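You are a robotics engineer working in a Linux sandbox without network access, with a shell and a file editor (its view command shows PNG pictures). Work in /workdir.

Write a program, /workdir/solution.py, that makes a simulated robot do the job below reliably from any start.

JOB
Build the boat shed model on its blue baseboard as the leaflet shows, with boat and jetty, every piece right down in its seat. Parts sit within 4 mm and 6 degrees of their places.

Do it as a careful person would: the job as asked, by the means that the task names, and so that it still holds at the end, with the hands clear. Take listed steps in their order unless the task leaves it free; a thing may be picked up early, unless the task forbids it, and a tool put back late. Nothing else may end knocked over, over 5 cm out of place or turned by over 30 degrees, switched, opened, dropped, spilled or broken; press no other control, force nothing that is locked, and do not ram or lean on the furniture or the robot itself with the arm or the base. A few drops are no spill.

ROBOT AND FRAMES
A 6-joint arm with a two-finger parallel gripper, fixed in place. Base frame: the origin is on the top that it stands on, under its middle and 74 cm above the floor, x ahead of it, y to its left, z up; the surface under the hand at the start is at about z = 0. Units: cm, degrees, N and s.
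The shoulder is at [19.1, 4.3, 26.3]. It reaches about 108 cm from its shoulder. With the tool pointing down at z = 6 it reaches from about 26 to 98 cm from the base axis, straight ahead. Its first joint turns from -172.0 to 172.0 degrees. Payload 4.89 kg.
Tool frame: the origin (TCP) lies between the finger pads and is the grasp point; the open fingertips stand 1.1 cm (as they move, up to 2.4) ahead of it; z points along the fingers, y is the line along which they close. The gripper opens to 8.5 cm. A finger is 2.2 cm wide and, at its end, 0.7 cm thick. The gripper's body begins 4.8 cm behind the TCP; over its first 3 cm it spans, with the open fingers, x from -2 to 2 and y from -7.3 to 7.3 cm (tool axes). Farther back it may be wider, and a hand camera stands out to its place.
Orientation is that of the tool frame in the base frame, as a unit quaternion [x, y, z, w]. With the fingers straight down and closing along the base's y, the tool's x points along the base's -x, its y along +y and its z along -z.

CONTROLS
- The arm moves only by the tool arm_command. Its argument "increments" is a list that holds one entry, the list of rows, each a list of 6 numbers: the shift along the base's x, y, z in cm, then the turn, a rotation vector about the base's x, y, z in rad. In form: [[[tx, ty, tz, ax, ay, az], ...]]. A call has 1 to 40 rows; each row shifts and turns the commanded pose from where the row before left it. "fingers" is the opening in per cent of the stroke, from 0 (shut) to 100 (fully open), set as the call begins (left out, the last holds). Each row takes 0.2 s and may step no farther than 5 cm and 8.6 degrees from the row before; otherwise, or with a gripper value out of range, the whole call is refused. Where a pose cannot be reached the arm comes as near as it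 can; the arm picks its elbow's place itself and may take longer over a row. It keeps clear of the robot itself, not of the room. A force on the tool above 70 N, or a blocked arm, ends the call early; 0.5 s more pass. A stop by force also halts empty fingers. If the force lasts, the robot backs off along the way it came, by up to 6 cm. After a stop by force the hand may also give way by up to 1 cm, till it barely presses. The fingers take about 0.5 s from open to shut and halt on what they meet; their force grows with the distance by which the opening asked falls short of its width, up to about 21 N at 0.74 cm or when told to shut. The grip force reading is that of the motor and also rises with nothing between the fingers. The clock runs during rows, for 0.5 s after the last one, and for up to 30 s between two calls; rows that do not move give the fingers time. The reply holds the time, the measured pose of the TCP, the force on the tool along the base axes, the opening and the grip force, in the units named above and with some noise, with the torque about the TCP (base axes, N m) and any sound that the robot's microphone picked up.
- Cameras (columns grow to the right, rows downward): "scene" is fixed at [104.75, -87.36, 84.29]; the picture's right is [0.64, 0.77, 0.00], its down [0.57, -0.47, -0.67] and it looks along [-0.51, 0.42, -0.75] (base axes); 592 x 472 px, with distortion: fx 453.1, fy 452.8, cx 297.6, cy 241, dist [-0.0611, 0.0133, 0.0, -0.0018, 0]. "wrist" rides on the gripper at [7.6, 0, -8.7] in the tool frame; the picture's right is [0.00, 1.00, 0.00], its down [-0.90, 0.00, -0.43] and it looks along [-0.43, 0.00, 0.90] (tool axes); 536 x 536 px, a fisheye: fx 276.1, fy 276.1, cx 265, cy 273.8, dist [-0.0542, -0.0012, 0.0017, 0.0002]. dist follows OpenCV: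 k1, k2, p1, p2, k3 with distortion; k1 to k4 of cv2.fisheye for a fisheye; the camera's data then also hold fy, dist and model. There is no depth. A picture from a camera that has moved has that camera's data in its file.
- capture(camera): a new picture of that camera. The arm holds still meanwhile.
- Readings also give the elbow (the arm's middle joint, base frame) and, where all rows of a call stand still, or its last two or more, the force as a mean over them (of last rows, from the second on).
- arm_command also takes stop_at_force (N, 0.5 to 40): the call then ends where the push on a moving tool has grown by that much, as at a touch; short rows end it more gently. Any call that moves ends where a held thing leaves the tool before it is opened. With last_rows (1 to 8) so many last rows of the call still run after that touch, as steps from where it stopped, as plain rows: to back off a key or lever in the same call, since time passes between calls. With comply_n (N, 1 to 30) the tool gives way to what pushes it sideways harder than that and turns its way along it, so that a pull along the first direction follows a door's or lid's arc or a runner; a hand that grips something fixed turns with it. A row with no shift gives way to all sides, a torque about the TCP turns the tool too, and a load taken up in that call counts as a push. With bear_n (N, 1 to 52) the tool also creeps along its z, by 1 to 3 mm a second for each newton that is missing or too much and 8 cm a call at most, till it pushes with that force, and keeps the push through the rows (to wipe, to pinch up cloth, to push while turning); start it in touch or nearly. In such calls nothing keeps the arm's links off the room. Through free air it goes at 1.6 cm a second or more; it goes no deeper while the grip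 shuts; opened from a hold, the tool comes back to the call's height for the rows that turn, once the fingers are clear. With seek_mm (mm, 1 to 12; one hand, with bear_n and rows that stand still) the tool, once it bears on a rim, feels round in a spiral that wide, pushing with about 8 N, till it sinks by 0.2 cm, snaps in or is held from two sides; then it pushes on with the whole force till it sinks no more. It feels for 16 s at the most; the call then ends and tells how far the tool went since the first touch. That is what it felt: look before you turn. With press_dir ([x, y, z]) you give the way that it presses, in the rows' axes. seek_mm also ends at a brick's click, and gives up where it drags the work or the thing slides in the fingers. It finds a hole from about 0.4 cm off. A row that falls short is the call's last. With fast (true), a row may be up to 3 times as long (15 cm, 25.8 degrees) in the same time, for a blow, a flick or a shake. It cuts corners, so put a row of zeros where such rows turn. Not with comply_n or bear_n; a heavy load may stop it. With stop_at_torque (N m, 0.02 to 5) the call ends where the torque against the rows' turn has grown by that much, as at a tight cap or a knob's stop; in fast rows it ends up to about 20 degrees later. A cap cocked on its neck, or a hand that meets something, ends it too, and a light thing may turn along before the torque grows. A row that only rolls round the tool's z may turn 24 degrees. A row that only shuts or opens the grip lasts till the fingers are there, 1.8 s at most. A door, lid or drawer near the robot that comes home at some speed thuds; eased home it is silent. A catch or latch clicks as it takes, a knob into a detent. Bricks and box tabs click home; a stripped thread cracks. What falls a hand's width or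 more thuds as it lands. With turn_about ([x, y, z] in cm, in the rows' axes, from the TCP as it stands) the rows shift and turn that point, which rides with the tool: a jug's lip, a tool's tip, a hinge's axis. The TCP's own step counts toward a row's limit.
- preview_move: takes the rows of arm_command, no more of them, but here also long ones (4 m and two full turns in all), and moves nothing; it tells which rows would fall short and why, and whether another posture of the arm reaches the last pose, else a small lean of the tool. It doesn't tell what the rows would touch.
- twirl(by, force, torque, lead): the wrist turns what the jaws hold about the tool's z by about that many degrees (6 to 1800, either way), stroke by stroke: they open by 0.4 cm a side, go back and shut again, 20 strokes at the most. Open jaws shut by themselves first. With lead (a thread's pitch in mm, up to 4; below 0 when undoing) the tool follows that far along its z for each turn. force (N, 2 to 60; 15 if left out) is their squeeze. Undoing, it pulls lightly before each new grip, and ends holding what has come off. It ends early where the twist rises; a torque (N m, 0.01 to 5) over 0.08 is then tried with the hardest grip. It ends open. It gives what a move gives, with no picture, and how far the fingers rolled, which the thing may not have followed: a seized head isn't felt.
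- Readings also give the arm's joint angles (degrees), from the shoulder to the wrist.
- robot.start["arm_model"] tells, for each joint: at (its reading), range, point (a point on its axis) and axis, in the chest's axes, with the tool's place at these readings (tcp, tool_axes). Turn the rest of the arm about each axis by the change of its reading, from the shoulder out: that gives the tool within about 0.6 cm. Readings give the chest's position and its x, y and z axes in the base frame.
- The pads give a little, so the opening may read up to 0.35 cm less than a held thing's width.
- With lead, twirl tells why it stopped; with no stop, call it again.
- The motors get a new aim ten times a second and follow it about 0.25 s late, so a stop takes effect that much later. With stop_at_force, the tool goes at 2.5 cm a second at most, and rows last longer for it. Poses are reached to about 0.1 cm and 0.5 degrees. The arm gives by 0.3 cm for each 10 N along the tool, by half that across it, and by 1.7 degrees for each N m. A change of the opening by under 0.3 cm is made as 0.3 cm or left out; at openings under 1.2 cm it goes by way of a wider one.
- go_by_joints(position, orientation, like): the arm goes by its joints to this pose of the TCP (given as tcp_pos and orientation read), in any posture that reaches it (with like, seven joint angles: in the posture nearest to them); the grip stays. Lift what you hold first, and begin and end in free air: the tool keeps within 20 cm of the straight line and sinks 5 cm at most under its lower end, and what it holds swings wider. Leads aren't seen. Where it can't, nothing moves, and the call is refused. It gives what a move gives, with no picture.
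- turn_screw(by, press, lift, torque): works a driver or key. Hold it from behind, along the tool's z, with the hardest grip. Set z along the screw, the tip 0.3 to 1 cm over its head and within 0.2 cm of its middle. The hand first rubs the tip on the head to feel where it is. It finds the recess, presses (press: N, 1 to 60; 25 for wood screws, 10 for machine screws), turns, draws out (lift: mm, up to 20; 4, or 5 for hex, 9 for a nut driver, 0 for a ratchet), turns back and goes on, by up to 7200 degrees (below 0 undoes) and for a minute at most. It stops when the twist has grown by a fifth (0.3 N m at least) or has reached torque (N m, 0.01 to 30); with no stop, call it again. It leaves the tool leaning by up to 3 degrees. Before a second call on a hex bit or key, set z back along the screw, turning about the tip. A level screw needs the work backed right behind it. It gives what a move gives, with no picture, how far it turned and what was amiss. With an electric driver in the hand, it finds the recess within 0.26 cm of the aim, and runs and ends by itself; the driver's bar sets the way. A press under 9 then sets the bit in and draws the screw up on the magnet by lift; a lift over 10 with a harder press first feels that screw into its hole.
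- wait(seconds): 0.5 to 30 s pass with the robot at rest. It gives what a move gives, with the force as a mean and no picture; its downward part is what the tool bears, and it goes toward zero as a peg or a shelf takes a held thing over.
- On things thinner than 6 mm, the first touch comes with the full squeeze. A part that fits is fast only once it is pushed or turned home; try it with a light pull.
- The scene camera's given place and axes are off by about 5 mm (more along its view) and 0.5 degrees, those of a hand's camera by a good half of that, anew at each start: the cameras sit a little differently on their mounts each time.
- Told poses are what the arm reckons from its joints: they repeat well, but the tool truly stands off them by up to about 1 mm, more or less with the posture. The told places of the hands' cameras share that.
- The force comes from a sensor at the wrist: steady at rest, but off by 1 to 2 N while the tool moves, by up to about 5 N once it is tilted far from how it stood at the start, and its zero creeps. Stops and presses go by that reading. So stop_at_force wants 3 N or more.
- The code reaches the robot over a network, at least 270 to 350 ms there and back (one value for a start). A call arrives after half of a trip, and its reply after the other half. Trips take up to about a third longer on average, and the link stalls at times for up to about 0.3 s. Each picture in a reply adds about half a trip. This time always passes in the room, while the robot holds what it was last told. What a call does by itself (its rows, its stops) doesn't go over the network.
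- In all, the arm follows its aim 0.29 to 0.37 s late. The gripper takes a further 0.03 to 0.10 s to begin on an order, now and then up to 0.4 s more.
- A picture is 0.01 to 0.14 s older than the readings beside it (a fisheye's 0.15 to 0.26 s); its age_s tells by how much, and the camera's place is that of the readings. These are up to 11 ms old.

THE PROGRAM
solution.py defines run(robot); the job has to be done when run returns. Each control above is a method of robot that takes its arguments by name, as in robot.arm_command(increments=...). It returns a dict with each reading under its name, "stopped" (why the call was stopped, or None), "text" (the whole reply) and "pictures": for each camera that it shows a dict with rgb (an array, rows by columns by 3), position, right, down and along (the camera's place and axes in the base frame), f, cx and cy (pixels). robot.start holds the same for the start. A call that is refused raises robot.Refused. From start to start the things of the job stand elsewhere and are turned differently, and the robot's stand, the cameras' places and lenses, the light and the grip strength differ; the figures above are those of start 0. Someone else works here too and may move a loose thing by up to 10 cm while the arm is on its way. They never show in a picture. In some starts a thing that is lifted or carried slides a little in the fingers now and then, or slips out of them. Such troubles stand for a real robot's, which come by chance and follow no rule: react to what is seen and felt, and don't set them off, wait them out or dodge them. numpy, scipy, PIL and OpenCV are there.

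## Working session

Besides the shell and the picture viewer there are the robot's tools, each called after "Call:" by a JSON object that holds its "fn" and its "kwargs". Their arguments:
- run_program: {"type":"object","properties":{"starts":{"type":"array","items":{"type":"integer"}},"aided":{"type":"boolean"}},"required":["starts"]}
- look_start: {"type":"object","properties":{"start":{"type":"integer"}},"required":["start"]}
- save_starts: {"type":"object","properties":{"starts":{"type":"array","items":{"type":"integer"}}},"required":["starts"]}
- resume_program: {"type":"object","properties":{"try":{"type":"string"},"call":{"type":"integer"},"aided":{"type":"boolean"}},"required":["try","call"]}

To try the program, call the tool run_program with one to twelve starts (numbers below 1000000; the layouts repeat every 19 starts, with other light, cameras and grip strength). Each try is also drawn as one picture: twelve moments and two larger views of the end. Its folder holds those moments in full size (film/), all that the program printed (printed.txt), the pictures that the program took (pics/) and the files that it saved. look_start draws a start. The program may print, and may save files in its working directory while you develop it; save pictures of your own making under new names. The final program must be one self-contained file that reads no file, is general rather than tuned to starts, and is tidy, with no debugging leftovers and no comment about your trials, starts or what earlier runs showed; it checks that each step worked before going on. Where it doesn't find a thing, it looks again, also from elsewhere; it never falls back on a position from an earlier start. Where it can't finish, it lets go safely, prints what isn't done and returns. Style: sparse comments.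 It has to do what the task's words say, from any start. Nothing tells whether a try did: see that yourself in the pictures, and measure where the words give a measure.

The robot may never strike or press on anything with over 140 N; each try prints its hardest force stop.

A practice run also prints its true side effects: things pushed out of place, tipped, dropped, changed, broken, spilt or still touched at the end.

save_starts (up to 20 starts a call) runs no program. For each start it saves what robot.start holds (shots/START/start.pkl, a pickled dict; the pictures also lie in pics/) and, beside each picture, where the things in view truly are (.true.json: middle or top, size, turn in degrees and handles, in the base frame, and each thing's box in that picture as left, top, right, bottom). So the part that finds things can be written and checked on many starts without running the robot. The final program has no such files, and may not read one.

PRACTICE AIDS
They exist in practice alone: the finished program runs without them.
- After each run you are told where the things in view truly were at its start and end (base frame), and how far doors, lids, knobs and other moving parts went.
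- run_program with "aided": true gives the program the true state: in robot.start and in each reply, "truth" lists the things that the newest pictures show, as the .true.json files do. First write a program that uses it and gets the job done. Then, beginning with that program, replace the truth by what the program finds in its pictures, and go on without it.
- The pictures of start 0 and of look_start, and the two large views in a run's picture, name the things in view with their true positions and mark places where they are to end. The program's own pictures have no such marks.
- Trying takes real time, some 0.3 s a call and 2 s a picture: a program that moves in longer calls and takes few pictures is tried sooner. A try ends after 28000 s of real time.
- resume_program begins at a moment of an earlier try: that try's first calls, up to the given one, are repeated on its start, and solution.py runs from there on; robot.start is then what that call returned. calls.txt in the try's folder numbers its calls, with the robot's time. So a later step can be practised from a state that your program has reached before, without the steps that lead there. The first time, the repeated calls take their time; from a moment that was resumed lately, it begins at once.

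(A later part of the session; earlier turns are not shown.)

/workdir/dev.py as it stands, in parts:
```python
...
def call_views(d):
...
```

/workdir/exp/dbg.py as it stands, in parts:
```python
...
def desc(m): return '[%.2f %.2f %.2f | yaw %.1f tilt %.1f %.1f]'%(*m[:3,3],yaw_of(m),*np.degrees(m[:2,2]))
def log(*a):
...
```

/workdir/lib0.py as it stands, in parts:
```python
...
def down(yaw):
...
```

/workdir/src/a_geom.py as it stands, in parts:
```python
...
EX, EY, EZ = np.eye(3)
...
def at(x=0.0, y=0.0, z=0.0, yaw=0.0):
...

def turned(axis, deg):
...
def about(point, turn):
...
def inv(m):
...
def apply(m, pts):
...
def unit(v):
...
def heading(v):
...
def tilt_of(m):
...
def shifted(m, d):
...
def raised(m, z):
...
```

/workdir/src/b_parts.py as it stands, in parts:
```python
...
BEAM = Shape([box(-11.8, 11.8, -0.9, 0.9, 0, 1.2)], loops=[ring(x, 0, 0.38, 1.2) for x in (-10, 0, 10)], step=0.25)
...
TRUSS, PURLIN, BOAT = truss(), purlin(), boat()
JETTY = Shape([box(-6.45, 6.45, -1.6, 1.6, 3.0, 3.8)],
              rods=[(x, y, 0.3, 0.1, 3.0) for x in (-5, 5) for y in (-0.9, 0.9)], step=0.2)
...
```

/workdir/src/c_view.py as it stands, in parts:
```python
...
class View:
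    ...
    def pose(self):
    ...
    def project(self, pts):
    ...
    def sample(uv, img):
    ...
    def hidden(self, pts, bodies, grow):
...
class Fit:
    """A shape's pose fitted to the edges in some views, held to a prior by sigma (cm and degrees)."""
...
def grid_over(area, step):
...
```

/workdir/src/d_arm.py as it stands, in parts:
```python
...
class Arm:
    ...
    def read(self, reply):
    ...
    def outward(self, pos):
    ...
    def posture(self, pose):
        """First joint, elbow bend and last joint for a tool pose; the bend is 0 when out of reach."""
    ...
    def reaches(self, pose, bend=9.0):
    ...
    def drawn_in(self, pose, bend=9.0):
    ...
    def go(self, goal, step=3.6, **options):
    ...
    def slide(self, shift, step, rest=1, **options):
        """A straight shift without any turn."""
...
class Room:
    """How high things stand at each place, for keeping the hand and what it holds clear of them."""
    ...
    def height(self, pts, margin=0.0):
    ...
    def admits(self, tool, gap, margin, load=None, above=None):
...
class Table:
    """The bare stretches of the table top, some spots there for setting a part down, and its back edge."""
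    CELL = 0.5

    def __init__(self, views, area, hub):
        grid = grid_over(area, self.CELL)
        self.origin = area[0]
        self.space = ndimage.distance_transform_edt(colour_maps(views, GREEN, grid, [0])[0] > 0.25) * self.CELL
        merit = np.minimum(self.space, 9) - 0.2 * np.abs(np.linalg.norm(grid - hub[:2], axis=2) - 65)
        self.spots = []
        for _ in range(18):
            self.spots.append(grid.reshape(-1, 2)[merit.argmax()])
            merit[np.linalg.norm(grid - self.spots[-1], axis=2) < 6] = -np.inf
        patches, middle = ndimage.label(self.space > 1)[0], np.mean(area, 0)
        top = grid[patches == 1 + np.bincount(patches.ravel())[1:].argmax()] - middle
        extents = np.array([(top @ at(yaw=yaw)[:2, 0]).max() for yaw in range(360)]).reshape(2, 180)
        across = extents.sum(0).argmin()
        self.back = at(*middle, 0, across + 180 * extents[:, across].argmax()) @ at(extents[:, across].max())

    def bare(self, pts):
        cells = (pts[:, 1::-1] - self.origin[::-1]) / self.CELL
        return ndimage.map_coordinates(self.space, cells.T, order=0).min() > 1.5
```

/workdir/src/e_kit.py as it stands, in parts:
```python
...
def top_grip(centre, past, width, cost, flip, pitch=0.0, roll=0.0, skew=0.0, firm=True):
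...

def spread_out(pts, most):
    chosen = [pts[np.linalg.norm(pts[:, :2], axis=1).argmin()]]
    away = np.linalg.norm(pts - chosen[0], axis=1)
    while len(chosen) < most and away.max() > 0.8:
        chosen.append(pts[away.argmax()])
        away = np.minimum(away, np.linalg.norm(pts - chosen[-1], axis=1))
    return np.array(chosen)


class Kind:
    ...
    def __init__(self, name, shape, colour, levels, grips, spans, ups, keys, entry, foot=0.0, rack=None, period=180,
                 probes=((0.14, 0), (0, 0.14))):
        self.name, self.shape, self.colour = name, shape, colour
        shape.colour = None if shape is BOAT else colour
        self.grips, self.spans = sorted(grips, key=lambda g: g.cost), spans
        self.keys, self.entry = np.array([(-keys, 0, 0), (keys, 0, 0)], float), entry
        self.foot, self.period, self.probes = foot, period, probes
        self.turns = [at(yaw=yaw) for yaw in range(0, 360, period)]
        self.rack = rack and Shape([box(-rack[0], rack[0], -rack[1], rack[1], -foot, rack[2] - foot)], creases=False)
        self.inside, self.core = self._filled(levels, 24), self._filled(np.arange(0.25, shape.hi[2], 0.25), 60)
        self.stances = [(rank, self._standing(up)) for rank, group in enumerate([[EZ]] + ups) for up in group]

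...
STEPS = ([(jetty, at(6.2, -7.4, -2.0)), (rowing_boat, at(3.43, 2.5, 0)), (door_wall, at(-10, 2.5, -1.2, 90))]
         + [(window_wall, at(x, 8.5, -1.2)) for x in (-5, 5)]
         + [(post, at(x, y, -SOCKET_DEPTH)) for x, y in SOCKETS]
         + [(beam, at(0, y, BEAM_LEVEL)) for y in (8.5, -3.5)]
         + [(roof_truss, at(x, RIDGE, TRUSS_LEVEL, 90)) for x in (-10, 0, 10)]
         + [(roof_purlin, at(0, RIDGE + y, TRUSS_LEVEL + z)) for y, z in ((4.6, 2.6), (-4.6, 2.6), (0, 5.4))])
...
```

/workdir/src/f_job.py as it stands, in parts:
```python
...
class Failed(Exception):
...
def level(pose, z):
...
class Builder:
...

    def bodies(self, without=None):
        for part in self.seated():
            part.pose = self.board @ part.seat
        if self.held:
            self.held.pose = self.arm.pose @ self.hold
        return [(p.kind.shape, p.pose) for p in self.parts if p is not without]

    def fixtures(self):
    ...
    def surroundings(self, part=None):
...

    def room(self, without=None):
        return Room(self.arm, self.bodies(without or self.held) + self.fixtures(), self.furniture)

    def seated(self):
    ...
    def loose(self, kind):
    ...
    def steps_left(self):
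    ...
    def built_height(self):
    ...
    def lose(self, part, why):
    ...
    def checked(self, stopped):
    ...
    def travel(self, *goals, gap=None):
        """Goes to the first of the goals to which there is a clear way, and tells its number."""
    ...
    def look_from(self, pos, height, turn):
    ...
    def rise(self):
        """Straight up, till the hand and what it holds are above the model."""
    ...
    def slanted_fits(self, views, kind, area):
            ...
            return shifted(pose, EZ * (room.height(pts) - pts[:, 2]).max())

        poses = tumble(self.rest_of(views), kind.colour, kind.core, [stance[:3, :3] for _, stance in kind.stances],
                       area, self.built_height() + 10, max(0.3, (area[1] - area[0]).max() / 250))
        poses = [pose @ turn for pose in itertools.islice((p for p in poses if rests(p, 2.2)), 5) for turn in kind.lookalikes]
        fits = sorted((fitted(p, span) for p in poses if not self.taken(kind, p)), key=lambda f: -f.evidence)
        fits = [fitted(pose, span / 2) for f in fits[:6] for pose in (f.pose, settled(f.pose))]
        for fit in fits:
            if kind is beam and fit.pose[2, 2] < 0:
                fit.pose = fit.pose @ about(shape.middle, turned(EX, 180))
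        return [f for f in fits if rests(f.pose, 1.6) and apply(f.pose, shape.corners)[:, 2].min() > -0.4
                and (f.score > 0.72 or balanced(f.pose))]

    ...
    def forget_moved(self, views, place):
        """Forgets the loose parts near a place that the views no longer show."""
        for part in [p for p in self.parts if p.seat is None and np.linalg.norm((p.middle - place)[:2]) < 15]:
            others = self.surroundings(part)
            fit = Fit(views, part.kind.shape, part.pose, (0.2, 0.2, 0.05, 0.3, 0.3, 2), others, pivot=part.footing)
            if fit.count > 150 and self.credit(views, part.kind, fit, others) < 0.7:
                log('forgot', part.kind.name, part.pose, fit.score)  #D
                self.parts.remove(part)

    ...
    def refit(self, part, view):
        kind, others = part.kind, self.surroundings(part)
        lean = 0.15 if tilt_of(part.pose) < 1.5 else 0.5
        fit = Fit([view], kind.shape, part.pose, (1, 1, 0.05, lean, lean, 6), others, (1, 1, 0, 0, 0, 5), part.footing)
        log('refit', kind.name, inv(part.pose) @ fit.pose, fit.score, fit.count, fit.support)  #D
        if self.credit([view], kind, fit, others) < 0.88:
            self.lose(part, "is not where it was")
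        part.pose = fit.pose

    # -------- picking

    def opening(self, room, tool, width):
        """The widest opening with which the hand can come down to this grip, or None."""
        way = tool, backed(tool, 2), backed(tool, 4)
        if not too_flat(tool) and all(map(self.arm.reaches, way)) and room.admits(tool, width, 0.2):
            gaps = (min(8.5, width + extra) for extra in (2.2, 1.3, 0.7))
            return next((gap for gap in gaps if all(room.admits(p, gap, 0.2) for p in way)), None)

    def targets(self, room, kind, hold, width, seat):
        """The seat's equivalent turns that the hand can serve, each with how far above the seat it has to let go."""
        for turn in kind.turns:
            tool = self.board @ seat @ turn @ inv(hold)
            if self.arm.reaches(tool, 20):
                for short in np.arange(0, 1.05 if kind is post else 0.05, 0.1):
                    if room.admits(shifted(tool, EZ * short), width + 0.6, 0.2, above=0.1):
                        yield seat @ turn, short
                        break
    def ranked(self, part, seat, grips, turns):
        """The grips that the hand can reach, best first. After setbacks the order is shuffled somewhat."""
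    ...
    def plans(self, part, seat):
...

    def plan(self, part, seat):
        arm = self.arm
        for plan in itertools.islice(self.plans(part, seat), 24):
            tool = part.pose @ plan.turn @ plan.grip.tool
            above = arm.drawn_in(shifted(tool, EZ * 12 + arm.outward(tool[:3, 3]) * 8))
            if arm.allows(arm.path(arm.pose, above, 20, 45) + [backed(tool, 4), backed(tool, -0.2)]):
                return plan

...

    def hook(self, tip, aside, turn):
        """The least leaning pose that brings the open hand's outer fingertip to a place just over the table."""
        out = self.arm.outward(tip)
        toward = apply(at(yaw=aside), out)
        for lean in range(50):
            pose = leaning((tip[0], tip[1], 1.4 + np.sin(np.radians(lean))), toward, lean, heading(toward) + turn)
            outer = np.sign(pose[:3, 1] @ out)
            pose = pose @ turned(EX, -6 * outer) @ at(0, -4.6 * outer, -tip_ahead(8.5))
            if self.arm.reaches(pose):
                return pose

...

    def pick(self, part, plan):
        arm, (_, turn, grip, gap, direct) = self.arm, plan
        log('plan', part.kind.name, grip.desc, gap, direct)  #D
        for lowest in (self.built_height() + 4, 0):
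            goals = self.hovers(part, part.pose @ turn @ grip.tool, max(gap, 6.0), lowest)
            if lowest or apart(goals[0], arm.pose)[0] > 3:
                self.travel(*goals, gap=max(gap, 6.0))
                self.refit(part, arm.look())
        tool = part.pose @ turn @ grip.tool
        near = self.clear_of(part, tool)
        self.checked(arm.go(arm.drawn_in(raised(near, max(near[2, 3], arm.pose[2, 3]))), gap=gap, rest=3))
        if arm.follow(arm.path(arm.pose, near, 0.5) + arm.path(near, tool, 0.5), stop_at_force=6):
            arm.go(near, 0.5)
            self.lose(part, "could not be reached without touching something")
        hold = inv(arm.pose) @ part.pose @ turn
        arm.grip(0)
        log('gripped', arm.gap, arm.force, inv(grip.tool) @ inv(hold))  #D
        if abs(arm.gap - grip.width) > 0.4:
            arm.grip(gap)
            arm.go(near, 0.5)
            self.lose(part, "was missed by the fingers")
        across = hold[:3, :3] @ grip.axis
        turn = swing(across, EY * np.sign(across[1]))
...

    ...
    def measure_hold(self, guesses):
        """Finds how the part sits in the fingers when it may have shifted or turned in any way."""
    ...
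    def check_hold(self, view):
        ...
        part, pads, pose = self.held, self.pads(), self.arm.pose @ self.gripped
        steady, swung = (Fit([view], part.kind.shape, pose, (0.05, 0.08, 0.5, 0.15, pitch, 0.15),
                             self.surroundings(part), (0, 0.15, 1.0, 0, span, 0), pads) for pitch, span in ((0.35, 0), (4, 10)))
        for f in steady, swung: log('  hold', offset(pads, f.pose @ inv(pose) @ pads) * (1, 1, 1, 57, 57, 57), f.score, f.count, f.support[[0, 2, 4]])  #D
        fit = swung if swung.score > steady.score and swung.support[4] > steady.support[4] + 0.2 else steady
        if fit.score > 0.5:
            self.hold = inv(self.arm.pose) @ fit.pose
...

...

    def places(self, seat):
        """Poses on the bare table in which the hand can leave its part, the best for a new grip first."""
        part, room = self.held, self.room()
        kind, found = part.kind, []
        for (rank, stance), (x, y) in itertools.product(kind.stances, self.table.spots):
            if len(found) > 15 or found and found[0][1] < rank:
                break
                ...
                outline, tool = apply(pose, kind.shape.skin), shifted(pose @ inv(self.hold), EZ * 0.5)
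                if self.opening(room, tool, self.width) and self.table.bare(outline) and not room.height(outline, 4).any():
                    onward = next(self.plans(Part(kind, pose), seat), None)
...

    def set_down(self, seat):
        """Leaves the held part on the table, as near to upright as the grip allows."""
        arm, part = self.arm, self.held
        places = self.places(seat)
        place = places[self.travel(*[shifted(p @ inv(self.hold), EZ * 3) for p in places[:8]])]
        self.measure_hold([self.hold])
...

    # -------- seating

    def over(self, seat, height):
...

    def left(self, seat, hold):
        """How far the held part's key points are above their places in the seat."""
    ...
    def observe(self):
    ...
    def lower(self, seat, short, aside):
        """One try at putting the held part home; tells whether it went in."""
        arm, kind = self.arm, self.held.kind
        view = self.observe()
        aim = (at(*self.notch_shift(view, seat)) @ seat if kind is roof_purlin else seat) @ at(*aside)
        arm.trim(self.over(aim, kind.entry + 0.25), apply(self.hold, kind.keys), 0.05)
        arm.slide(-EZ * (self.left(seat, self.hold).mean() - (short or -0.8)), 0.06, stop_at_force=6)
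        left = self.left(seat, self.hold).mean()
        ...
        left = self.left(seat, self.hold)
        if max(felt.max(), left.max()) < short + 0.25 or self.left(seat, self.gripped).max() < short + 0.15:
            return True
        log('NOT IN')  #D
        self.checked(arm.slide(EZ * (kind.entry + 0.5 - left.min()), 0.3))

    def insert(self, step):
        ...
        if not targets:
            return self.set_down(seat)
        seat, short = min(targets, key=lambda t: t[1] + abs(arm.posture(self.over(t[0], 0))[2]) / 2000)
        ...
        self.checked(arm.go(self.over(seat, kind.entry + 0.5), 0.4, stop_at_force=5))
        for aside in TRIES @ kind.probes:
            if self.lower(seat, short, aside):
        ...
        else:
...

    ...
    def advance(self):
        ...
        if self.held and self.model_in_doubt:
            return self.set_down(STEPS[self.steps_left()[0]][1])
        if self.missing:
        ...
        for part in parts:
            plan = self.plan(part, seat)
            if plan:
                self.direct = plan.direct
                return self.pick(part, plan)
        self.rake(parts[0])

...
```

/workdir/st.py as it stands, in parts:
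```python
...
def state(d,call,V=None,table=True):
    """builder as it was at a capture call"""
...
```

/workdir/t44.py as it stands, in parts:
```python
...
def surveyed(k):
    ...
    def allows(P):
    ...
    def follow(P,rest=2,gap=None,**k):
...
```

```bash
cd /workdir && cat > t63.py <<'E'
from st import *
def ripples(view,pose,others):
    up=pose if pose[2,2]>0 else pose@about(PURLIN.middle,turned(EX,180))
    out=[]
    for x in (-10,0,10,-7,-5,-3,3,5,7):
        pts=apply(up,np.dstack([grid_over(((x-1.1,-0.3),(x+1.1,0.31)),0.05),np.full((13,45),1.9)[:,:len(np.arange(x-1.1,x+1.1,0.05))]]))
        uv=view.project(pts)
        ok=view.sample(uv,view.clear).min()>0.9 and not view.hidden(pts[6],others,0.1).any()
        prof=view.sample(uv,view.tint)[...,2].mean(0)
        out.append(np.abs(np.gradient(prof)).max() if ok else np.nan)
    return np.array(out)
for d in sys.argv[1:]:
    d='runs/'+d
    calls=[int(l.split()[1][1:]) for l in open(d+'/log.txt',errors='ignore') if 'refit purlin' in l]
    if not calls: continue
    V=call_views(d)
    for c in calls:
        b,_=state(d,c,V,False); v=V[c]
        part=min(b.loose(roof_purlin),key=lambda p:np.linalg.norm((p.middle-v.tool[:3,3])[:2]))
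        if abs(part.pose[2,2])<0.9: continue
        try: b.refit(part,v)
        except Failed: continue
        r=ripples(v,part.pose,b.surroundings(part))
        print('R',d[5:],c,'h %.0f'%v.pose[2,3],(r*1000).round(0),'%.2f'%(np.nanmean(r[:3])/np.nanmean(r[3:])),flush=True)
E
export OMP_NUM_THREADS=1; python3 t63.py 024_start94 024_start79 024_start80 024_start81 024_start83 2>&1 | grep '^R\|Error' > tmp/a.txt & python3 t63.py 024_start85 024_start86 024_start87 024_start89 024_start91 024_start92 2>&1 | grep '^R\|Error' > tmp/b.txt; wait; cat tmp/a.txt tmp/b.txt
```

```text
R 024_start94 632 h 31 [13.  5. 14. 16. 12. 14. 14. 12. 15.] 0.77
R 024_start94 635 h 15 [15. 23. nan 17. 17. 26. 22. 22. 12.] 0.98
R 024_start94 716 h 31 [ 8. 15. nan  8.  9.  7. 13. 12. 15.] 1.10
R 024_start94 741 h 34 [ 7. 18. 10. 10. 12. 13. 10.  6. 11.] 1.15
R 024_start94 744 h 18 [nan 25. 11. 25. 28. 21. 13. 15. 12.] 0.96
R 024_start94 776 h 31 [78. 90. 51. 13. 11. 12.  8.  9. 10.] 6.89
R 024_start94 779 h 15 [243. 256.  nan  31.  18.  22.  26.  12.  14.] 12.14
R 024_start94 895 h 31 [54. 52. 93. 15. 15. 14.  9. 10.  9.] 5.51
R 024_start94 898 h 15 [173. 199.  nan  25.  21.  25.  20.  10.  11.] 9.89
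R 024_start94 1052 h 31 [32. 62. 56. 16. 17. 20. 13. 18. 17.] 2.98
R 024_start94 1055 h 15 [ nan 110. 184.  nan  18.  15.  18.  19.  21.] 8.16
R 024_start94 1190 h 31 [74. 66. 62. 20. 15.  8. 11. 16. 11.] 4.96
R 024_start94 1193 h 15 [252.  90.  82.  18.  13.  13.  26.  23.  22.] 7.43
R 024_start94 1342 h 31 [85. 43. 70. 17. 19. 13. 12. 15. 10.] 4.68
R 024_start94 1345 h 23 [ 75. 116. 122.  17.  20.  13.  13.  15.  18.] 6.58
R 024_start94 1493 h 31 [ 61. 101.  49.   8.  10.  10.  10.   9.  14.] 6.81
R 024_start94 1496 h 15 [ nan 218. 179.   9.   9.  13.  16.  17.  14.] 15.25
R 024_start79 466 h 31 [ 6.  5.  8.  6.  8.  6.  8. 10.  8.] 0.82
R 024_start79 469 h 15 [ 4.  7. nan  7. 12. 14.  8.  7.  8.] 0.59
R 024_start79 502 h 31 [ 6. 10.  7.  8.  7.  6.  7. 10.  8.] 0.98
R 024_start79 505 h 15 [10. 14. nan 16. 13. 17. 16.  9. 10.] 0.88
R 024_start79 539 h 31 [6. 4. 5. 3. 6. 6. 9. 5. 6.] 0.85
R 024_start79 542 h 15 [ 6. 13. nan 12. 11. 21.  6.  8. 11.] 0.81
R 024_start80 454 h 32 [5. 7. 3. 5. 6. 9. 6. 6. 5.] 0.81
R 024_start80 457 h 16 [ 7. 12. nan  8. 13. 16. 11.  7. nan] 0.86
R 024_start80 491 h 32 [7. 9. 5. 6. 5. 6. 7. 3. 5.] 1.37
R 024_start80 494 h 16 [ 8. 15. nan 11. 12. 15. 14. 11. nan] 0.90
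R 024_start80 539 h 33 [5. 8. 7. 6. 5. 6. 6. 5. 6.] 1.14
R 024_start80 542 h 17 [nan 12.  9. 10. 15. 20. 15.  8. 16.] 0.78
R 024_start81 544 h 31 [3. 3. 2. 3. 4. 4. 3. 3. 3.] 0.84
R 024_start81 547 h 15 [ 9.  6. nan  9.  8.  6.  5. nan nan] 1.10
R 024_start81 581 h 31 [4. 5. 2. 7. 4. 6. 7. 3. 5.] 0.72
R 024_start81 584 h 14 [ 4.  7. nan 10.  9. 15. 11.  5.  6.] 0.59
R 024_start81 617 h 29 [4. 4. 7. 5. 4. 6. 8. 4. 4.] 0.93
R 024_start81 620 h 13 [ 8.  9.  4. 12. 10. 12. 13.  6.  5.] 0.70
R 024_start83 534 h 31 [ 5.  6. 10.  7.  9.  8.  8.  7.  6.] 0.91
R 024_start83 537 h 15 [14. 19. nan 12. 21. 14. 12. 10. nan] 1.17
R 024_start83 573 h 31 [4. 9. 8. 5. 5. 5. 7. 9. 7.] 1.06
R 024_start83 576 h 15 [nan  6. 14. nan  5.  7. 15. 12. 17.] 0.93
R 024_start83 612 h 29 [ 9. 11.  7. 11.  6.  9. 11.  7.  7.] 1.09
R 024_start83 615 h 13 [12. 14.  7. 20. 16. 19. 10.  7.  6.] 0.83
R 024_start85 446 h 31 [11.  9. 18. 11.  8.  9. 11.  7.  6.] 1.46
R 024_start85 449 h 15 [15. 12. nan 18. 24. 16. 11.  8. nan] 0.86
R 024_start85 486 h 31 [10.  8.  7. 11. 11.  9. 12. 11. 13.] 0.77
R 024_start85 489 h 15 [10. 16. nan 20. 16. 21. 21. 17. nan] 0.69
R 024_start85 531 h 31 [10.  8.  8. 10.  8. 10. 13. 14.  8.] 0.86
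R 024_start85 534 h 15 [14. 17. nan 14. 18. 19. 17. 19.  9.] 0.95
R 024_start86 439 h 31 [4. 6. 9. 7. 6. 4. 6. 5. 6.] 1.12
R 024_start86 442 h 14 [ 7. 10. nan 12. 13. 14.  7.  5. nan] 0.82
R 024_start86 475 h 31 [7. 4. 6. 7. 3. 5. 7. 4. 6.] 1.09
R 024_start86 478 h 14 [ 6. 14. nan 10. 10. 16. 16.  8.  8.] 0.87
R 024_start86 513 h 31 [3. 4. 6. 3. 3. 7. 5. 4. 5.] 0.94
R 024_start86 516 h 15 [nan  7. 11.  5.  5.  6. 14. 11. 13.] 1.02
R 024_start87 434 h 31 [10.  6.  4.  9.  6.  9.  9.  4.  6.] 0.96
R 024_start87 437 h 15 [ 8. 18. nan 15. 14. 22. 15.  6.  6.] 0.99
R 024_start87 474 h 31 [12. 11.  8. 14. 10. 16. 13.  8. 10.] 0.85
R 024_start87 477 h 15 [13. 11. nan 13. 14. 23. 16.  9.  8.] 0.87
R 024_start87 510 h 31 [ 9.  5.  3.  9.  5.  6. 11.  9.  9.] 0.72
R 024_start87 513 h 15 [ 7. 17. nan 13. 17. 28. 13. 20. 13.] 0.71
R 024_start89 452 h 31 [4. 4. 2. 5. 3. 5. 6. 3. 7.] 0.72
R 024_start89 455 h 15 [ 6.  9. nan  8.  8. 13. 12.  6.  6.] 0.85
R 024_start89 490 h 31 [ 2.  4. nan  3.  4.  3.  3.  2.  5.] 1.01
R 024_start89 493 h 15 [ 3.  5. nan  4.  9.  9.  4.  4.  7.] 0.64
R 024_start89 529 h 31 [2. 3. 3. 4. 3. 5. 3. 4. 4.] 0.73
R 024_start89 532 h 15 [nan  6.  7.  4.  3.  4.  8. 10. 10.] 1.01
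R 024_start91 444 h 31 [7. 6. 8. 4. 5. 6. 6. 4. 9.] 1.15
R 024_start91 447 h 15 [nan  6. 12.  5.  5.  6. 10. 13. 14.] 1.01
R 024_start91 488 h 29 [ 7.  5. 11.  8.  7.  8.  7.  5.  9.] 1.06
R 024_start91 491 h 13 [ 8. 14.  5. 12. 16. 19.  8.  9. 10.] 0.73
R 024_start91 526 h 31 [ 7.  7.  5.  7. 10. 10. 10.  8.  5.] 0.77
R 024_start91 529 h 15 [13. 16. nan 12. 13. 16. 15.  9.  8.] 1.21
R 024_start92 495 h 31 [ 4.  7. 10.  4.  4.  6.  5.  4.  4.] 1.63
R 024_start92 498 h 15 [ 7. 11. nan 12. 12.  7.  5. nan nan] 1.03
R 024_start92 537 h 31 [5. 5. 4. 7. 4. 7. 7. 4. 5.] 0.76
R 024_start92 540 h 15 [ 7.  9. nan  9.  9. 13. 13.  6. 10.] 0.79
R 024_start92 574 h 29 [5. 5. 8. 7. 6. 7. 7. 5. 5.] 0.95
R 024_start92 577 h 13 [10. 11.  4. 12. 14. 17. 12.  7. 13.] 0.68
```

```bash
cd /workdir && cat > pl2.py <<'E'
import sys,re,glob,numpy as np
kind=sys.argv[1]
for d in sorted(glob.glob('runs/024*')):
    cur=None; rows=[]
    for l in open(d+'/log.txt',errors='ignore'):
        w=l.split()
        if len(w)<3 or not w[1].startswith('#'): continue
        if w[2]=='plan': cur=w[3]
        if w[2]=='insert': step=w[3]; rows=[]
        if cur!=kind: continue
        if w[2]=='hold': rows.append('H')
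        if w[2]=='left':
            v=[float(x) for x in re.findall(r'-?\d+\.\d*',l.split('left')[1])]; rows.append((v[2],v[5]))
        if w[2] in('NOT','sits') and rows:
            k=len(rows)-1-rows[::-1].index('H')
            felt=[r for r in rows[:k] if r!='H'][-1]
            print(d[9:],w[1],step,'felt',felt,'after',rows[k+1:],' '.join(w[2:3]),' '.join(w[4:7]+w[-1:]) if w[2]=='sits' else '')
            rows=[]
E
python3 pl2.py purlin | grep -v 'start94 #[0-9]* 17'
```

```text
start79 #486 16 felt (0.04, -0.05) after [(-0.1, -0.13)] sits [-0.01 0.07 -0.11 0.16
start79 #522 17 felt (0.1, 0.1) after [(-0.0, 0.03)] sits [0.08 -0.03 -0.05 0.14
start79 #561 18 felt (0.98, 1.01) after [(0.95, 1.01), (0.89, 0.91)] NOT 
start79 #569 18 felt (0.08, 0.12) after [(0.03, 0.07)] sits [0.00 0.00 0.06 0.08
start80 #475 16 felt (-0.07, -0.06) after [(-0.28, -0.24)] sits [0.07 0.12 -0.01 0.13
start80 #510 17 felt (1.34, 1.39) after [(1.31, 1.36), (1.46, 1.51)] NOT 
start80 #521 17 felt (-0.06, -0.04) after [(0.05, 0.06)] sits [0.11 -0.03 -0.00 0.12
start80 #559 18 felt (-0.07, -0.08) after [(-0.06, -0.03)] sits [-0.01 0.00 -0.09 0.17
start81 #565 16 felt (0.08, 0.03) after [(-0.19, -0.23)] sits [-0.02 0.11 -0.01 0.15
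start81 #601 17 felt (0.06, 0.12) after [(0.12, 0.19)] sits [0.03 -0.01 0.03 0.07
start81 #638 18 felt (0.56, 0.38) after [(0.56, 0.38), (0.41, 0.27)] NOT 
start81 #649 18 felt (0.15, 0.33) after [(0.04, 0.02), (0.04, 0.02)] sits [0.05 -0.05 -0.14 0.31
start83 #557 16 felt (0.14, 0.13) after [(-0.13, -0.12)] sits [-0.03 0.11 -0.14 0.18
start83 #593 17 felt (0.08, 0.09) after [(0.05, 0.07)] sits [-0.03 -0.01 -0.00 0.03
start83 #631 18 felt (0.72, 0.85) after [(1.0, 1.13), (1.0, 1.13)] NOT 
start83 #638 18 felt (0.34, 0.33) after [(0.73, 0.69), (0.73, 0.69)] NOT 
start83 #644 18 felt (0.35, 0.37) after [(0.31, 0.34), (0.36, 0.37)] NOT 
start83 #657 18 felt (-0.09, -0.14) after [(0.07, -0.05)] sits [0.05 -0.02 0.11 0.16
start85 #468 16 felt (0.08, 0.01) after [(-0.1, -0.12)] sits [0.06 0.09 -0.20 0.38
start85 #514 17 felt (0.03, -0.06) after [(0.07, -0.03)] sits [0.06 -0.04 0.00 0.08
start85 #553 18 felt (0.14, 0.16) after [(0.01, 0.01)] sits [0.10 -0.04 -0.00 0.11
start86 #459 16 felt (0.06, 0.05) after [(-0.2, -0.18)] sits [0.01 0.09 -0.17 0.20
start86 #497 17 felt (0.12, 0.11) after [(0.13, 0.13)] sits [0.06 -0.01 -0.00 0.06
start86 #535 18 felt (0.17, 0.14) after [(0.12, 0.14)] sits [-0.02 -0.02 -0.00 0.05
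start87 #458 16 felt (0.01, -0.01) after [(-0.04, -0.04)] sits [0.05 0.07 -0.25 0.30
start87 #494 17 felt (0.01, -0.04) after [(0.08, 0.02)] sits [0.01 -0.05 0.00 0.07
start87 #532 18 felt (0.07, 0.1) after [(0.13, 0.15)] sits [0.05 0.00 -0.15 0.18
start89 #471 16 felt (0.11, 0.1) after [(-0.07, -0.09)] sits [0.04 0.10 -0.33 0.40
start89 #513 17 felt (-0.03, -0.12) after [(-0.03, -0.09)] sits [-0.05 0.03 0.01 0.09
start89 #551 18 felt (0.07, 0.02) after [(0.05, 0.0)] sits [-0.11 0.00 -0.01 0.11
start91 #470 16 felt (0.2, 0.16) after [(-0.14, -0.14)] sits [-0.04 -0.09 -0.28 0.30
start91 #510 17 felt (0.05, 0.08) after [(0.04, 0.06)] sits [-0.04 0.00 -0.01 0.05
start91 #550 18 felt (0.18, 0.17) after [(0.19, 0.17)] sits [0.06 0.02 -0.00 0.07
start92 #520 16 felt (0.04, -0.05) after [(-0.13, -0.19)] sits [-0.06 0.04 -0.01 0.11
start92 #556 17 felt (0.1, 0.03) after [(0.15, 0.06)] sits [0.02 -0.00 0.04 0.10
start92 #597 18 felt (0.38, 0.38) after [(0.21, 0.55), (0.21, 0.55)] NOT 
start92 #609 18 felt (-0.0, -0.05) after [(0.06, -0.04)] sits [-0.04 0.00 0.01 0.06
start94 #651 16 felt (0.32, 0.4) after [(-0.18, -0.09), (0.1, 0.21)] NOT 
start94 #657 16 felt (0.24, 0.32) after [(-0.06, 0.0), (0.07, 0.17)] NOT 
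start94 #668 16 felt (0.19, 0.28) after [(0.01, 0.09), (0.1, 0.23)] NOT 
start94 #674 16 felt (0.16, 0.26) after [(0.1, 0.17), (0.08, 0.18)] NOT 
start94 #683 16 felt (1.63, 1.73) after [(1.62, 1.72), (1.49, 1.62)] NOT 
start94 #697 16 felt (0.13, 0.19) after [(0.17, 0.22)] sits [-0.00 0.10 -0.17 0.20
```

```bash
cd /workdir && cat t54.py; sed -n 1,60p t44.py; cat exp/e11.py exp/p.py mkres.py
```

```text
from t44 import *
dev.log=lambda *a:None
b=surveyed(17); a=b.arm
j=b.loose(jetty)[0]; b.parts.remove(b.loose(rowing_boat)[0])
def test(pose):
    j.pose=pose; t=time.time(); p=next(b.plans(j,STEPS[0][1]),None)
    if p: return 'grip %.1f %s %.0fs'%(p.cost,p.grip.desc,time.time()-t)
    S=b.strokes(j)
    if not S: return 'NONE %.0fs'%(time.time()-t)
    return 'rake n%d len %.1f'%(len(S),len(S[0])/2)
print(a.shoulder)
print('74',test(at(74.2,-85.3,0,-167)))
print('64',test(at(83.7,-66.5,3.8,112)@turned(EX,180)))
for r in (104,107,110,113):
    for rel in (0,25,50,70,90):
        x,y,_=apply(at(yaw=-50),(r,0,0))+a.shoulder
        print(r,rel,test(at(x,y,0,-50+rel)),flush=True)
# kinematic dry run of the whole build from the surveyed state
from st import *
import dev
RUN={2:'016_start40',3:'016_start41'}; RUN.update({s%19:'017_start%d'%s for s in range(42,54)})
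RUN.update({s%19:'022_start%d'%s for s in (57,58,73,74,75)})
def surveyed(k):
    d='runs/'+RUN[k]; f='tmp/sv%d.pkl'%k
    if not os.path.exists(f):
        V=call_views(d); c=next(c for c in sorted(V) if len(V[c].more[2])==19); b,_=state(d,c,V)
        pickle.dump((V[c].more,b.table.__dict__,[m for _,m in b.furniture]),open(f,'wb'))
    (hold,board,parts,racks),t,fu=pickle.load(open(f,'rb'))
    r=R(); r.start=pickle.load(open('shots/0/start.pkl','rb')); b=Builder(r); b.board=board
    b.parts=[Part(NAMES[n],p) for n,p,*_ in parts]
    ks=[k for k in KINDS if k.rack for _ in range(sum(s is k for s,_ in STEPS))]
    b.racks=[(k.rack,m) for k,m in zip(ks,racks)]; b.table=Table.__new__(Table); b.table.__dict__.update(t)
    a=b.arm; b.furniture=list(zip((STAND,PARTITION,LEAFLET),fu))
    def allows(P):
        Q=np.array([a.posture(p) for p in P]); return Q[:,0].min()>-108.5 and Q[:,1].max()<161 and np.abs(Q[:,2]).max()<175 and (len(P)<20 or np.abs(np.diff(Q[:,2])).max()<100)
    def follow(P,rest=2,gap=None,**k):
        if P: a.pose=a.aim=P[-1]
        if gap is not None: a.gap=gap
    a.allows=allows; a.follow=follow; a.look=lambda:None
    return b
def dry(k):
    b=surveyed(k); a=b.arm; out=[]; b.refit=lambda *x:None; b.measure_hold=lambda *x:None
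    def grip(g): a.gap=g or b._w
    a.grip=grip
    for step,(kind,seat) in enumerate(STEPS):
        for tries in range(5):
            parts=sorted(b.loose(kind),key=lambda p:np.linalg.norm(p.middle-b.board[:3,3]))
            plan=part=None
            for part in parts:
                plan=b.plan(part,seat)
                if plan: break
            if not plan:
                part=parts[0]; S=b.strokes(part); out.append('%s:rake(%d)'%(kind.name,len(S)))
                if not S: return out
                part.pose=shifted(part.pose,(S[0][-1]-S[0][0])[:3,3]*(.6,.6,0)); continue
            b._w=plan.grip.width
            try:
                b.pick(part,plan)
                if plan.direct:
                    s,short=min(b.targets(b.room(),kind,b.hold,b.width,seat),key=lambda t:t[1])
                    b.travel(b.over(s,max(b.built_height()-3-seat[2,3],kind.entry)+1.8)); b.held=None; part.step,part.seat=step,s
                    if kind is roof_purlin: b.look_around(b.board[:3,3],b.built_height()+9)
                    break
                out.append('%s:stage%s'%(kind.name,str(plan.grip.desc).replace('array','').replace('np.float64','').replace(' ','')))
                P=b.places(seat); b.travel(*[shifted(p@inv(b.hold),EZ*3) for p in P[:8]]); b.held=None; part.pose=P[0]
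            except Failed as e: out.append('%s:FAIL %s'%(kind.name,e)); return out
        else: out.append('LOOP'); return out
    return out
if __name__=='__main__':
    dev.log=lambda *a:None
    for k in map(int,sys.argv[1:]):
        t=time.time(); print(k,dry(k),'%.0fs'%(time.time()-t),flush=True)


def _run(robot):
    b=restore(robot); b.calibrate=lambda:None; sv=b.survey; b.survey=lambda fallen: sv(fallen) if fallen else None
    LOSE(b)
    steps=b.steps_left
    b.steps_left=lambda: [k for k in steps() if k<UPTO]
    try: b.build()
    except (Failed,NotFound) as e: print('STOP',e)
    b.steps_left=steps; b.withdraw(); print(b.steps_left())
UPTO=2
def LOSE(b):
    p=b.loose(jetty)[0]; b.parts.remove(p); b.missing.append(p)
from st import *
import base64,zlib
d,c=sys.argv[1],int(sys.argv[2]); b,V=state(d,c)
mount=pickle.load(open(d+'/log.pkl','rb'))[1]
S=dict(fu=[m for _,m in b.furniture],more=V[c].more,mount=mount,table=b.table.__dict__,gap=round(float(V[c].blockers[0][0].solids[2][:,1].max()*-2-.04),2))
S['table']['space']=S['table']['space'].astype(np.float32).round(1)
open('exp/state.py','w').write('''

import pickle,base64,zlib
def restore(robot):
    S=pickle.loads(zlib.decompress(base64.b64decode(%r)))
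    b=Builder(robot); b.arm.mount[:]=S['mount']; hold,b.board,parts,racks=S['more']; N={k.name:k for k in KINDS}
    for name,pose,step,seat,held in parts:
        p=Part(N[name],pose); p.step,p.seat=step,seat; b.parts.append(p)
        if held: b.held,b.hold,b.gripped,b.width,b.direct=p,hold,hold,b.arm.gap,True
    ks=[k for k in KINDS if k.rack for _ in range(sum(s is k for s,_ in STEPS))]
    b.racks=[(k.rack,m) for k,m in zip(ks,racks)]
    b.table=Table.__new__(Table); b.table.__dict__.update(S['table']); b.home=upright((34,-44,35),180)
    b.furniture=list(zip((STAND,PARTITION,LEAFLET),S['fu']))
    return b
'''%base64.b64encode(zlib.compress(pickle.dumps(S))).decode())
```

```bash
cd /workdir && cp src_bak5/c_view.py src/c_view.py && python3 - <<'E'
import re
def sub(s,a,b):
    assert s.count(a)==1,(s.count(a),a)
    return s.replace(a,b)
s=open('src/f_job.py').read()
# purlin way up
s=sub(s,"""            if kind is beam and fit.pose[2, 2] < 0:
                fit.pose = fit.pose @ about(shape.middle, turned(EX, 180))
""","""            if kind is beam and fit.pose[2, 2] < 0 or kind is roof_purlin and fit.pose[2, 2] < -0.9:
                fit.pose = fit.pose @ kind.flip
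""")
s=sub(s,"""        part.pose = fit.pose

    # -------- picking
""","""        part.pose = fit.pose
        if kind is roof_purlin and abs(fit.pose[2, 2]) > 0.9 and self.notches_up(part, view) == (fit.pose[2, 2] > 0):
            part.pose = fit.pose @ kind.flip
            raise Failed("the purlin lies the other way up")

    def notches_up(self, part, view):
        \"\"\"Whether a purlin's upper face changes its brightness sharply where the notches are, and not between them.\"\"\"
        patch = np.insert(grid_over(((-1.1, -0.3), (1.1, 0.3)), 0.05), 2, PURLIN.hi[2] * (part.pose[2, 2] > 0), axis=2)

        def sharpness(places):
            uvs = [view.project(apply(part.pose, patch + EX * x)) for x in places]
            return np.median([np.abs(np.gradient(view.sample(uv, view.tint)[..., 2].mean(0))).max()
                              for uv in uvs if view.sample(uv, view.clear).min() > 0.9] or [0])

        log('  notches up', sharpness((-10, 0, 10)) / sharpness((-7, -5, -3, 3, 5, 7)))  #D
        return sharpness((-10, 0, 10)) > 2.2 * sharpness((-7, -5, -3, 3, 5, 7))

    # -------- picking
""")
# plan
s=sub(s,"""    def plan(self, part, seat):
        arm = self.arm
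        for plan in itertools.islice(self.plans(part, seat), 24):
""","""    def first_allowed(self, part, plans):
        arm = self.arm
        for plan in itertools.islice(plans, 24):
""")
s=sub(s,"""            plan = self.plan(part, seat)
            if plan:
                self.direct = plan.direct
                return""","""            plan = self.first_allowed(part, self.plans(part, seat))
            if plan:
                return""")
s=sub(s,"""        arm, (_, turn, grip, gap, direct) = self.arm, plan
        log('plan', part.kind.name, grip.desc, gap, direct)  #D
""","""        arm, (_, turn, grip, gap, self.direct) = self.arm, plan
        log('plan', part.kind.name, grip.desc, gap, self.direct)  #D
""")
a=s.index("    def hook(self"); b=s.index("    def pick(self")
s=s[:a]+s[b:]
s=sub(s,"""    # -------- seating
""",'''    # -------- fetching a part that no grip reaches

    def sweep(self, part, bar, hold):
        """The best stroke for pushing a part toward the middle of the arm's reach with the side of a held bar.

        Gives the stroke's cost and the hand's poses, or None.
        """
        arm, shape, middle = self.arm, bar.kind.shape, part.middle * (1, 1, 0)
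        full, rest = self.room(bar), self.room(bar, part)
        outline, load, found = apply(part.pose, part.kind.shape.skin) * (1, 1, 0), apply(hold, shape.skin), []
        bearing = heading(arm.outward(middle)) + 180 * (np.linalg.norm(middle - arm.shoulder) < 60)
        for side, angle, overlap in itertools.product((1, -1), (80, 65, 50, 40, 30), (6, 4, 2)):
            across = at(*middle, bearing + side * angle)
            way = side * across[:3, 1]
            behind = ((middle - outline) @ way).max() + 2.2
            first, poses = across @ at(overlap - shape.hi[0], -side * behind, 0.5) @ inv(hold), []
            if not (arm.reaches(first) and full.admits(first, shape.size[1], 0.6, load, above=0.1)):
                continue
            for pull in np.arange(0, behind + 7):
                tool, pushed = shifted(first, way * pull), outline + way * max(0, pull - 1.3)
                if not (arm.reaches(tool) and rest.admits(tool, shape.size[1], 0.4, load, above=0.1)
                        and self.table.holds(pushed) and not rest.height(pushed, 1.0).any()):
                    break
                poses.append(tool)
            gain = (len(poses) + 1.5 - behind) * np.sin(np.radians(angle))
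            if gain > 2:
                bare = self.table.bare(np.vstack([apply(tool, load[::20]) for tool in poses] + [pushed]))
                found.append((-gain - overlap / 2 - 10 * bare.mean(), poses))
        return min(found, key=lambda stroke: stroke[0], default=None)

    def rake_for(self, part):
        """A beam or purlin that lies on the table and can be taken by one end for a sweep, and the plan for that."""
        for bar in self.loose(beam) + self.loose(roof_purlin):
            if bar is not part and tilt_of(bar.pose) < 2 and bar.pose[2, 3] < 0.5:
                grips = []
                for grip in end_grips(bar.kind.shape):
                    stroke = self.sweep(part, bar, inv(grip.tool))
                    if stroke:
                        grip.cost += stroke[0]
                        grips.append(grip)
                plan = self.first_allowed(bar, self.ranked(bar, None, sorted(grips, key=lambda g: g.cost), bar.kind.turns))
                if plan:
                    return bar, plan
        self.lose(part, "lies where the hand cannot take it")

    def rake(self, part):
        arm = self.arm
        self.refit(part, self.look_from(part.middle, max(16, self.built_height() + 4), 150))
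        bar, plan = self.rake_for(part)
        self.pick(bar, plan)
        home = level(arm.pose @ self.hold, 0)
        self.measure_hold([self.hold])
        stroke = self.sweep(part, bar, self.hold)
        if stroke:
            first, *rest = stroke[1]
            log('rake', first, rest[-1], len(rest))  #D
            self.travel(arm.drawn_in(shifted(first, EZ * 5)))
            if not arm.go(first, 0.4, stop_at_force=5):
                arm.follow(rest, stop_at_force=6)
                push = (arm.pose - first)[:3, 3]
                arm.slide(-unit(push) * 0.8, 0.4)
                part.pose = shifted(part.pose, push * (1, 1, 0))
            self.rise()
        self.set_down([home])
        self.lose(part, "had to be pushed nearer")

    # -------- seating
''')
# bodies / room with several exclusions
s=sub(s,"""    def bodies(self, without=None):""","""    def bodies(self, *without):""")
s=sub(s,"""for p in self.parts if p is not without]""","""for p in self.parts if p not in without]""")
s=sub(s,"""    def room(self, without=None):
        return Room(self.arm, self.bodies(without or self.held) + self.fixtures(), self.furniture)
""","""    def room(self, *without):
        return Room(self.arm, self.bodies(self.held, *without) + self.fixtures(), self.furniture)
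""")
# set_down
s=sub(s,"""    def places(self, seat):""","""    def places(self):""")
s=sub(s,"""        kind, found = part.kind, []
        for (rank, stance)""","""        kind, found = part.kind, []
        seat = next(STEPS[k][1] for k in self.steps_left() if STEPS[k][0] is kind)
        for (rank, stance)""")
s=sub(s,"""                if self.opening(room, tool, self.width) and self.table.bare(outline) and not room.height(outline, 4).any():""",
"""                if (self.table.bare(outline).all() and not room.height(outline, 4).any()
                        and self.opening(room, tool, self.width)):""")
s=sub(s,"""    def set_down(self, seat):
        \"\"\"Leaves the held part on the table, as near to upright as the grip allows.\"\"\"
        arm, part = self.arm, self.held
        places = self.places(seat)
""","""    def set_down(self, places=None):
        \"\"\"Leaves the held part on the table, as near to upright as the grip allows.\"\"\"
        arm, part = self.arm, self.held
        places = places or self.places()
""")
s=s.replace("self.set_down(STEPS[self.steps_left()[0]][1])","self.set_down()").replace("self.set_down(seat)","self.set_down()")
# hold: no swing when the foot is hidden
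s=sub(s,"""        steady, swung = (Fit([view], part.kind.shape, pose, (0.05, 0.08, 0.5, 0.15, pitch, 0.15),
                             self.surroundings(part), (0, 0.15, 1.0, 0, span, 0), pads) for pitch, span in ((0.35, 0), (4, 10)))
""","""        others = self.surroundings(part)
        steady, swung = (Fit([view], part.kind.shape, pose, (0.05, 0.08, 0.5, 0.15, pitch, 0.15), others,
                             (0, 0.15, 1.0, 0, span, 0), pads) for pitch, span in ((0.35, 0), (4, 10)))
""")
s=sub(s,"""        fit = swung if swung.score > steady.score and swung.support[4] > steady.support[4] + 0.2 else steady
""","""        in_sight = not view.hidden(apply(pose, part.kind.keys), others, 0).all()
        fit = swung if in_sight and swung.score > steady.score and swung.support[4] > steady.support[4] + 0.2 else steady
""")
s=sub(s,"""        \"\"\"One try at putting the held part home; tells whether it went in.\"\"\"
        arm, kind = self.arm, self.held.kind
        view = self.observe()
""","""        \"\"\"One try at putting the held part home from above the model; tells whether it went in.\"\"\"
        arm, kind, high = self.arm, self.held.kind, self.arm.aim[2, 3]
        self.observe()
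        self.checked(arm.go(raised(self.over(seat, 0), high)))
        self.checked(arm.go(self.over(seat, kind.entry + 0.5), 0.4, stop_at_force=5))
        view = self.observe()
""")
s=sub(s,"""self.left(seat, self.gripped).max() < short + 0.15:""","""self.left(seat, self.gripped).max() < short + 0.2:""")
s=sub(s,"""        self.checked(arm.slide(EZ * (kind.entry + 0.5 - left.min()), 0.3))
""","""        self.checked(arm.slide(EZ * (high - arm.aim[2, 3]), 0.4))
""")
s=sub(s,"""        self.observe()
        self.checked(arm.go(raised(self.over(seat, 0), arm.pose[2, 3])))
        self.checked(arm.go(self.over(seat, kind.entry + 0.5), 0.4, stop_at_force=5))
        for aside""","""        for aside""")
open('src/f_job.py','w').write(s)

s=open('src/e_kit.py').read()
s=sub(s,"""def spread_out(""",'''def end_grips(bar):
    """Grips from which most of a bar stands out ahead of the hand."""
    return [top_grip((inset - bar.hi[0], 0, 0.3 + 1.1 * np.sin(np.radians(pitch))), 0, bar.size[1], 0, 0, -pitch, firm=False)
            for inset in (2.2, 4.5) for pitch in (0, 25, 45)]


def spread_out(''')
s=sub(s,"""        self.turns = [at(yaw=yaw) for yaw in range(0, 360, period)]
""","""        self.turns, self.flip = [at(yaw=yaw) for yaw in range(0, 360, period)], about(shape.middle, turned(EX, 180))
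""")
open('src/e_kit.py','w').write(s)

s=open('src/d_arm.py').read()
a=s.index("        patches, middle = ndimage.label")
s=s[:a]+'''        patches, self.middle = ndimage.label(self.space > 1)[0], np.mean(area, 0)
        self.extents = self._extents(grid[patches == 1 + np.bincount(patches.ravel())[1:].argmax()])
        opposite = self.extents.reshape(2, 180)
        across = opposite.sum(0).argmin()
        self.back = at(*self.middle, 0, across + 180 * opposite[:, across].argmax()) @ at(opposite[:, across].max())

    def _extents(self, pts):
        """How far the points reach from the middle in each whole degree's direction."""
        angles = np.radians(np.arange(360))
        return ((pts[:, :2] - self.middle) @ np.array([np.cos(angles), np.sin(angles)])).max(0)

    def holds(self, pts):
        return (self._extents(pts) < self.extents).all()

    def bare(self, pts):
        cells = (pts[:, 1::-1] - self.origin[::-1]) / self.CELL
        return ndimage.map_coordinates(self.space, cells.T, order=0) > 1.5
'''
s=s.replace('''"""The bare stretches of the table top, some spots there for setting a part down, and its back edge."""''','''"""The table top's extent and back edge, its bare stretches and some spots there for setting a part down."""''')
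open('src/d_arm.py','w').write(s)
E
rm tmp/sv*.pkl; sed -i 's/plan=b.plan(part,seat)/plan=b.first_allowed(part,b.plans(part,seat))/; s/b.places(seat)/b.places()/' t44.py
cat > t64.py <<'E'
from t44 import *
dev.log=lambda *a:None
for d,c,pose in (('024_start78',None,at(74.9,-80.2,0,-146)),('022_start74',None,at(74.2,-85.3,0,-167))):
    k=int(d[-2:])%19; b=surveyed(k); a=b.arm
    j=b.loose(jetty)[0]; print(k,desc(j.pose),desc(b.loose(rowing_boat)[0].pose),[desc(p.pose) for p in b.loose(beam)]); j.pose=pose
    print(b.table.holds(apply(pose,JETTY.corners)),(b.table.extents-b.table._extents(apply(pose,JETTY.corners))).min())
    bar=b.loose(beam)[0]
    for g in end_grips(BEAM):
        t=time.time(); s=b.sweep(j,bar,inv(g.tool))
        print(g.desc,s and (round(s[0],1),len(s[1]),desc(s[1][0]@inv(g.tool)),desc(s[1][-1]@inv(g.tool)),a.posture(s[1][0])),'%.1fs'%(time.time()-t))
    bar,plan=b.rake_for(j); print(bar.kind.name,plan.grip.desc,plan.gap)
E
OMP_NUM_THREADS=1 python3 t64.py 2>&1 | grep -v '^leaflet'
```

```text
2 pos [ 71.42  -72.811  -0.039] yaw 36.92 tilt [0.11 0.09] pos [ 59.229 -82.309   0.074] yaw -70.53 tilt [-0.   -0.03] ['pos [ 43.621 -37.784   0.028] yaw 131.17 tilt [-0.01  0.02]', 'pos [ 52.305 -35.672   0.013] yaw 132.17 tilt [0.03 0.02]']
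True 12.959662907419528
((np.float64(-9.600000000000001), 0, np.float64(0.3)), 0, 0, 0.0, 0.0) None 0.1s
((np.float64(-9.600000000000001), 0, np.float64(0.7648800879147695)), 0, -25, 0.0, 0.0) None 0.1s
((np.float64(-9.600000000000001), 0, np.float64(1.0778174593052023)), 0, -45, 0.0, 0.0) None 0.1s
((np.float64(-7.300000000000001), 0, np.float64(0.3)), 0, 0, 0.0, 0.0) None 0.0s
((np.float64(-7.300000000000001), 0, np.float64(0.7648800879147695)), 0, -25, 0.0, 0.0) None 0.1s
((np.float64(-7.300000000000001), 0, np.float64(1.0778174593052023)), 0, -45, 0.0, 0.0) None 0.0s
Traceback (most recent call last):
  File "/workdir/t64.py", line 11, in <module>
    bar,plan=b.rake_for(j); print(bar.kind.name,plan.grip.desc,plan.gap)
             ~~~~~~~~~~^^^
  File "core", line 1691, in rake_for
  File "core", line 1214, in lose
dev.Failed: the jetty lies where the hand cannot take it
```

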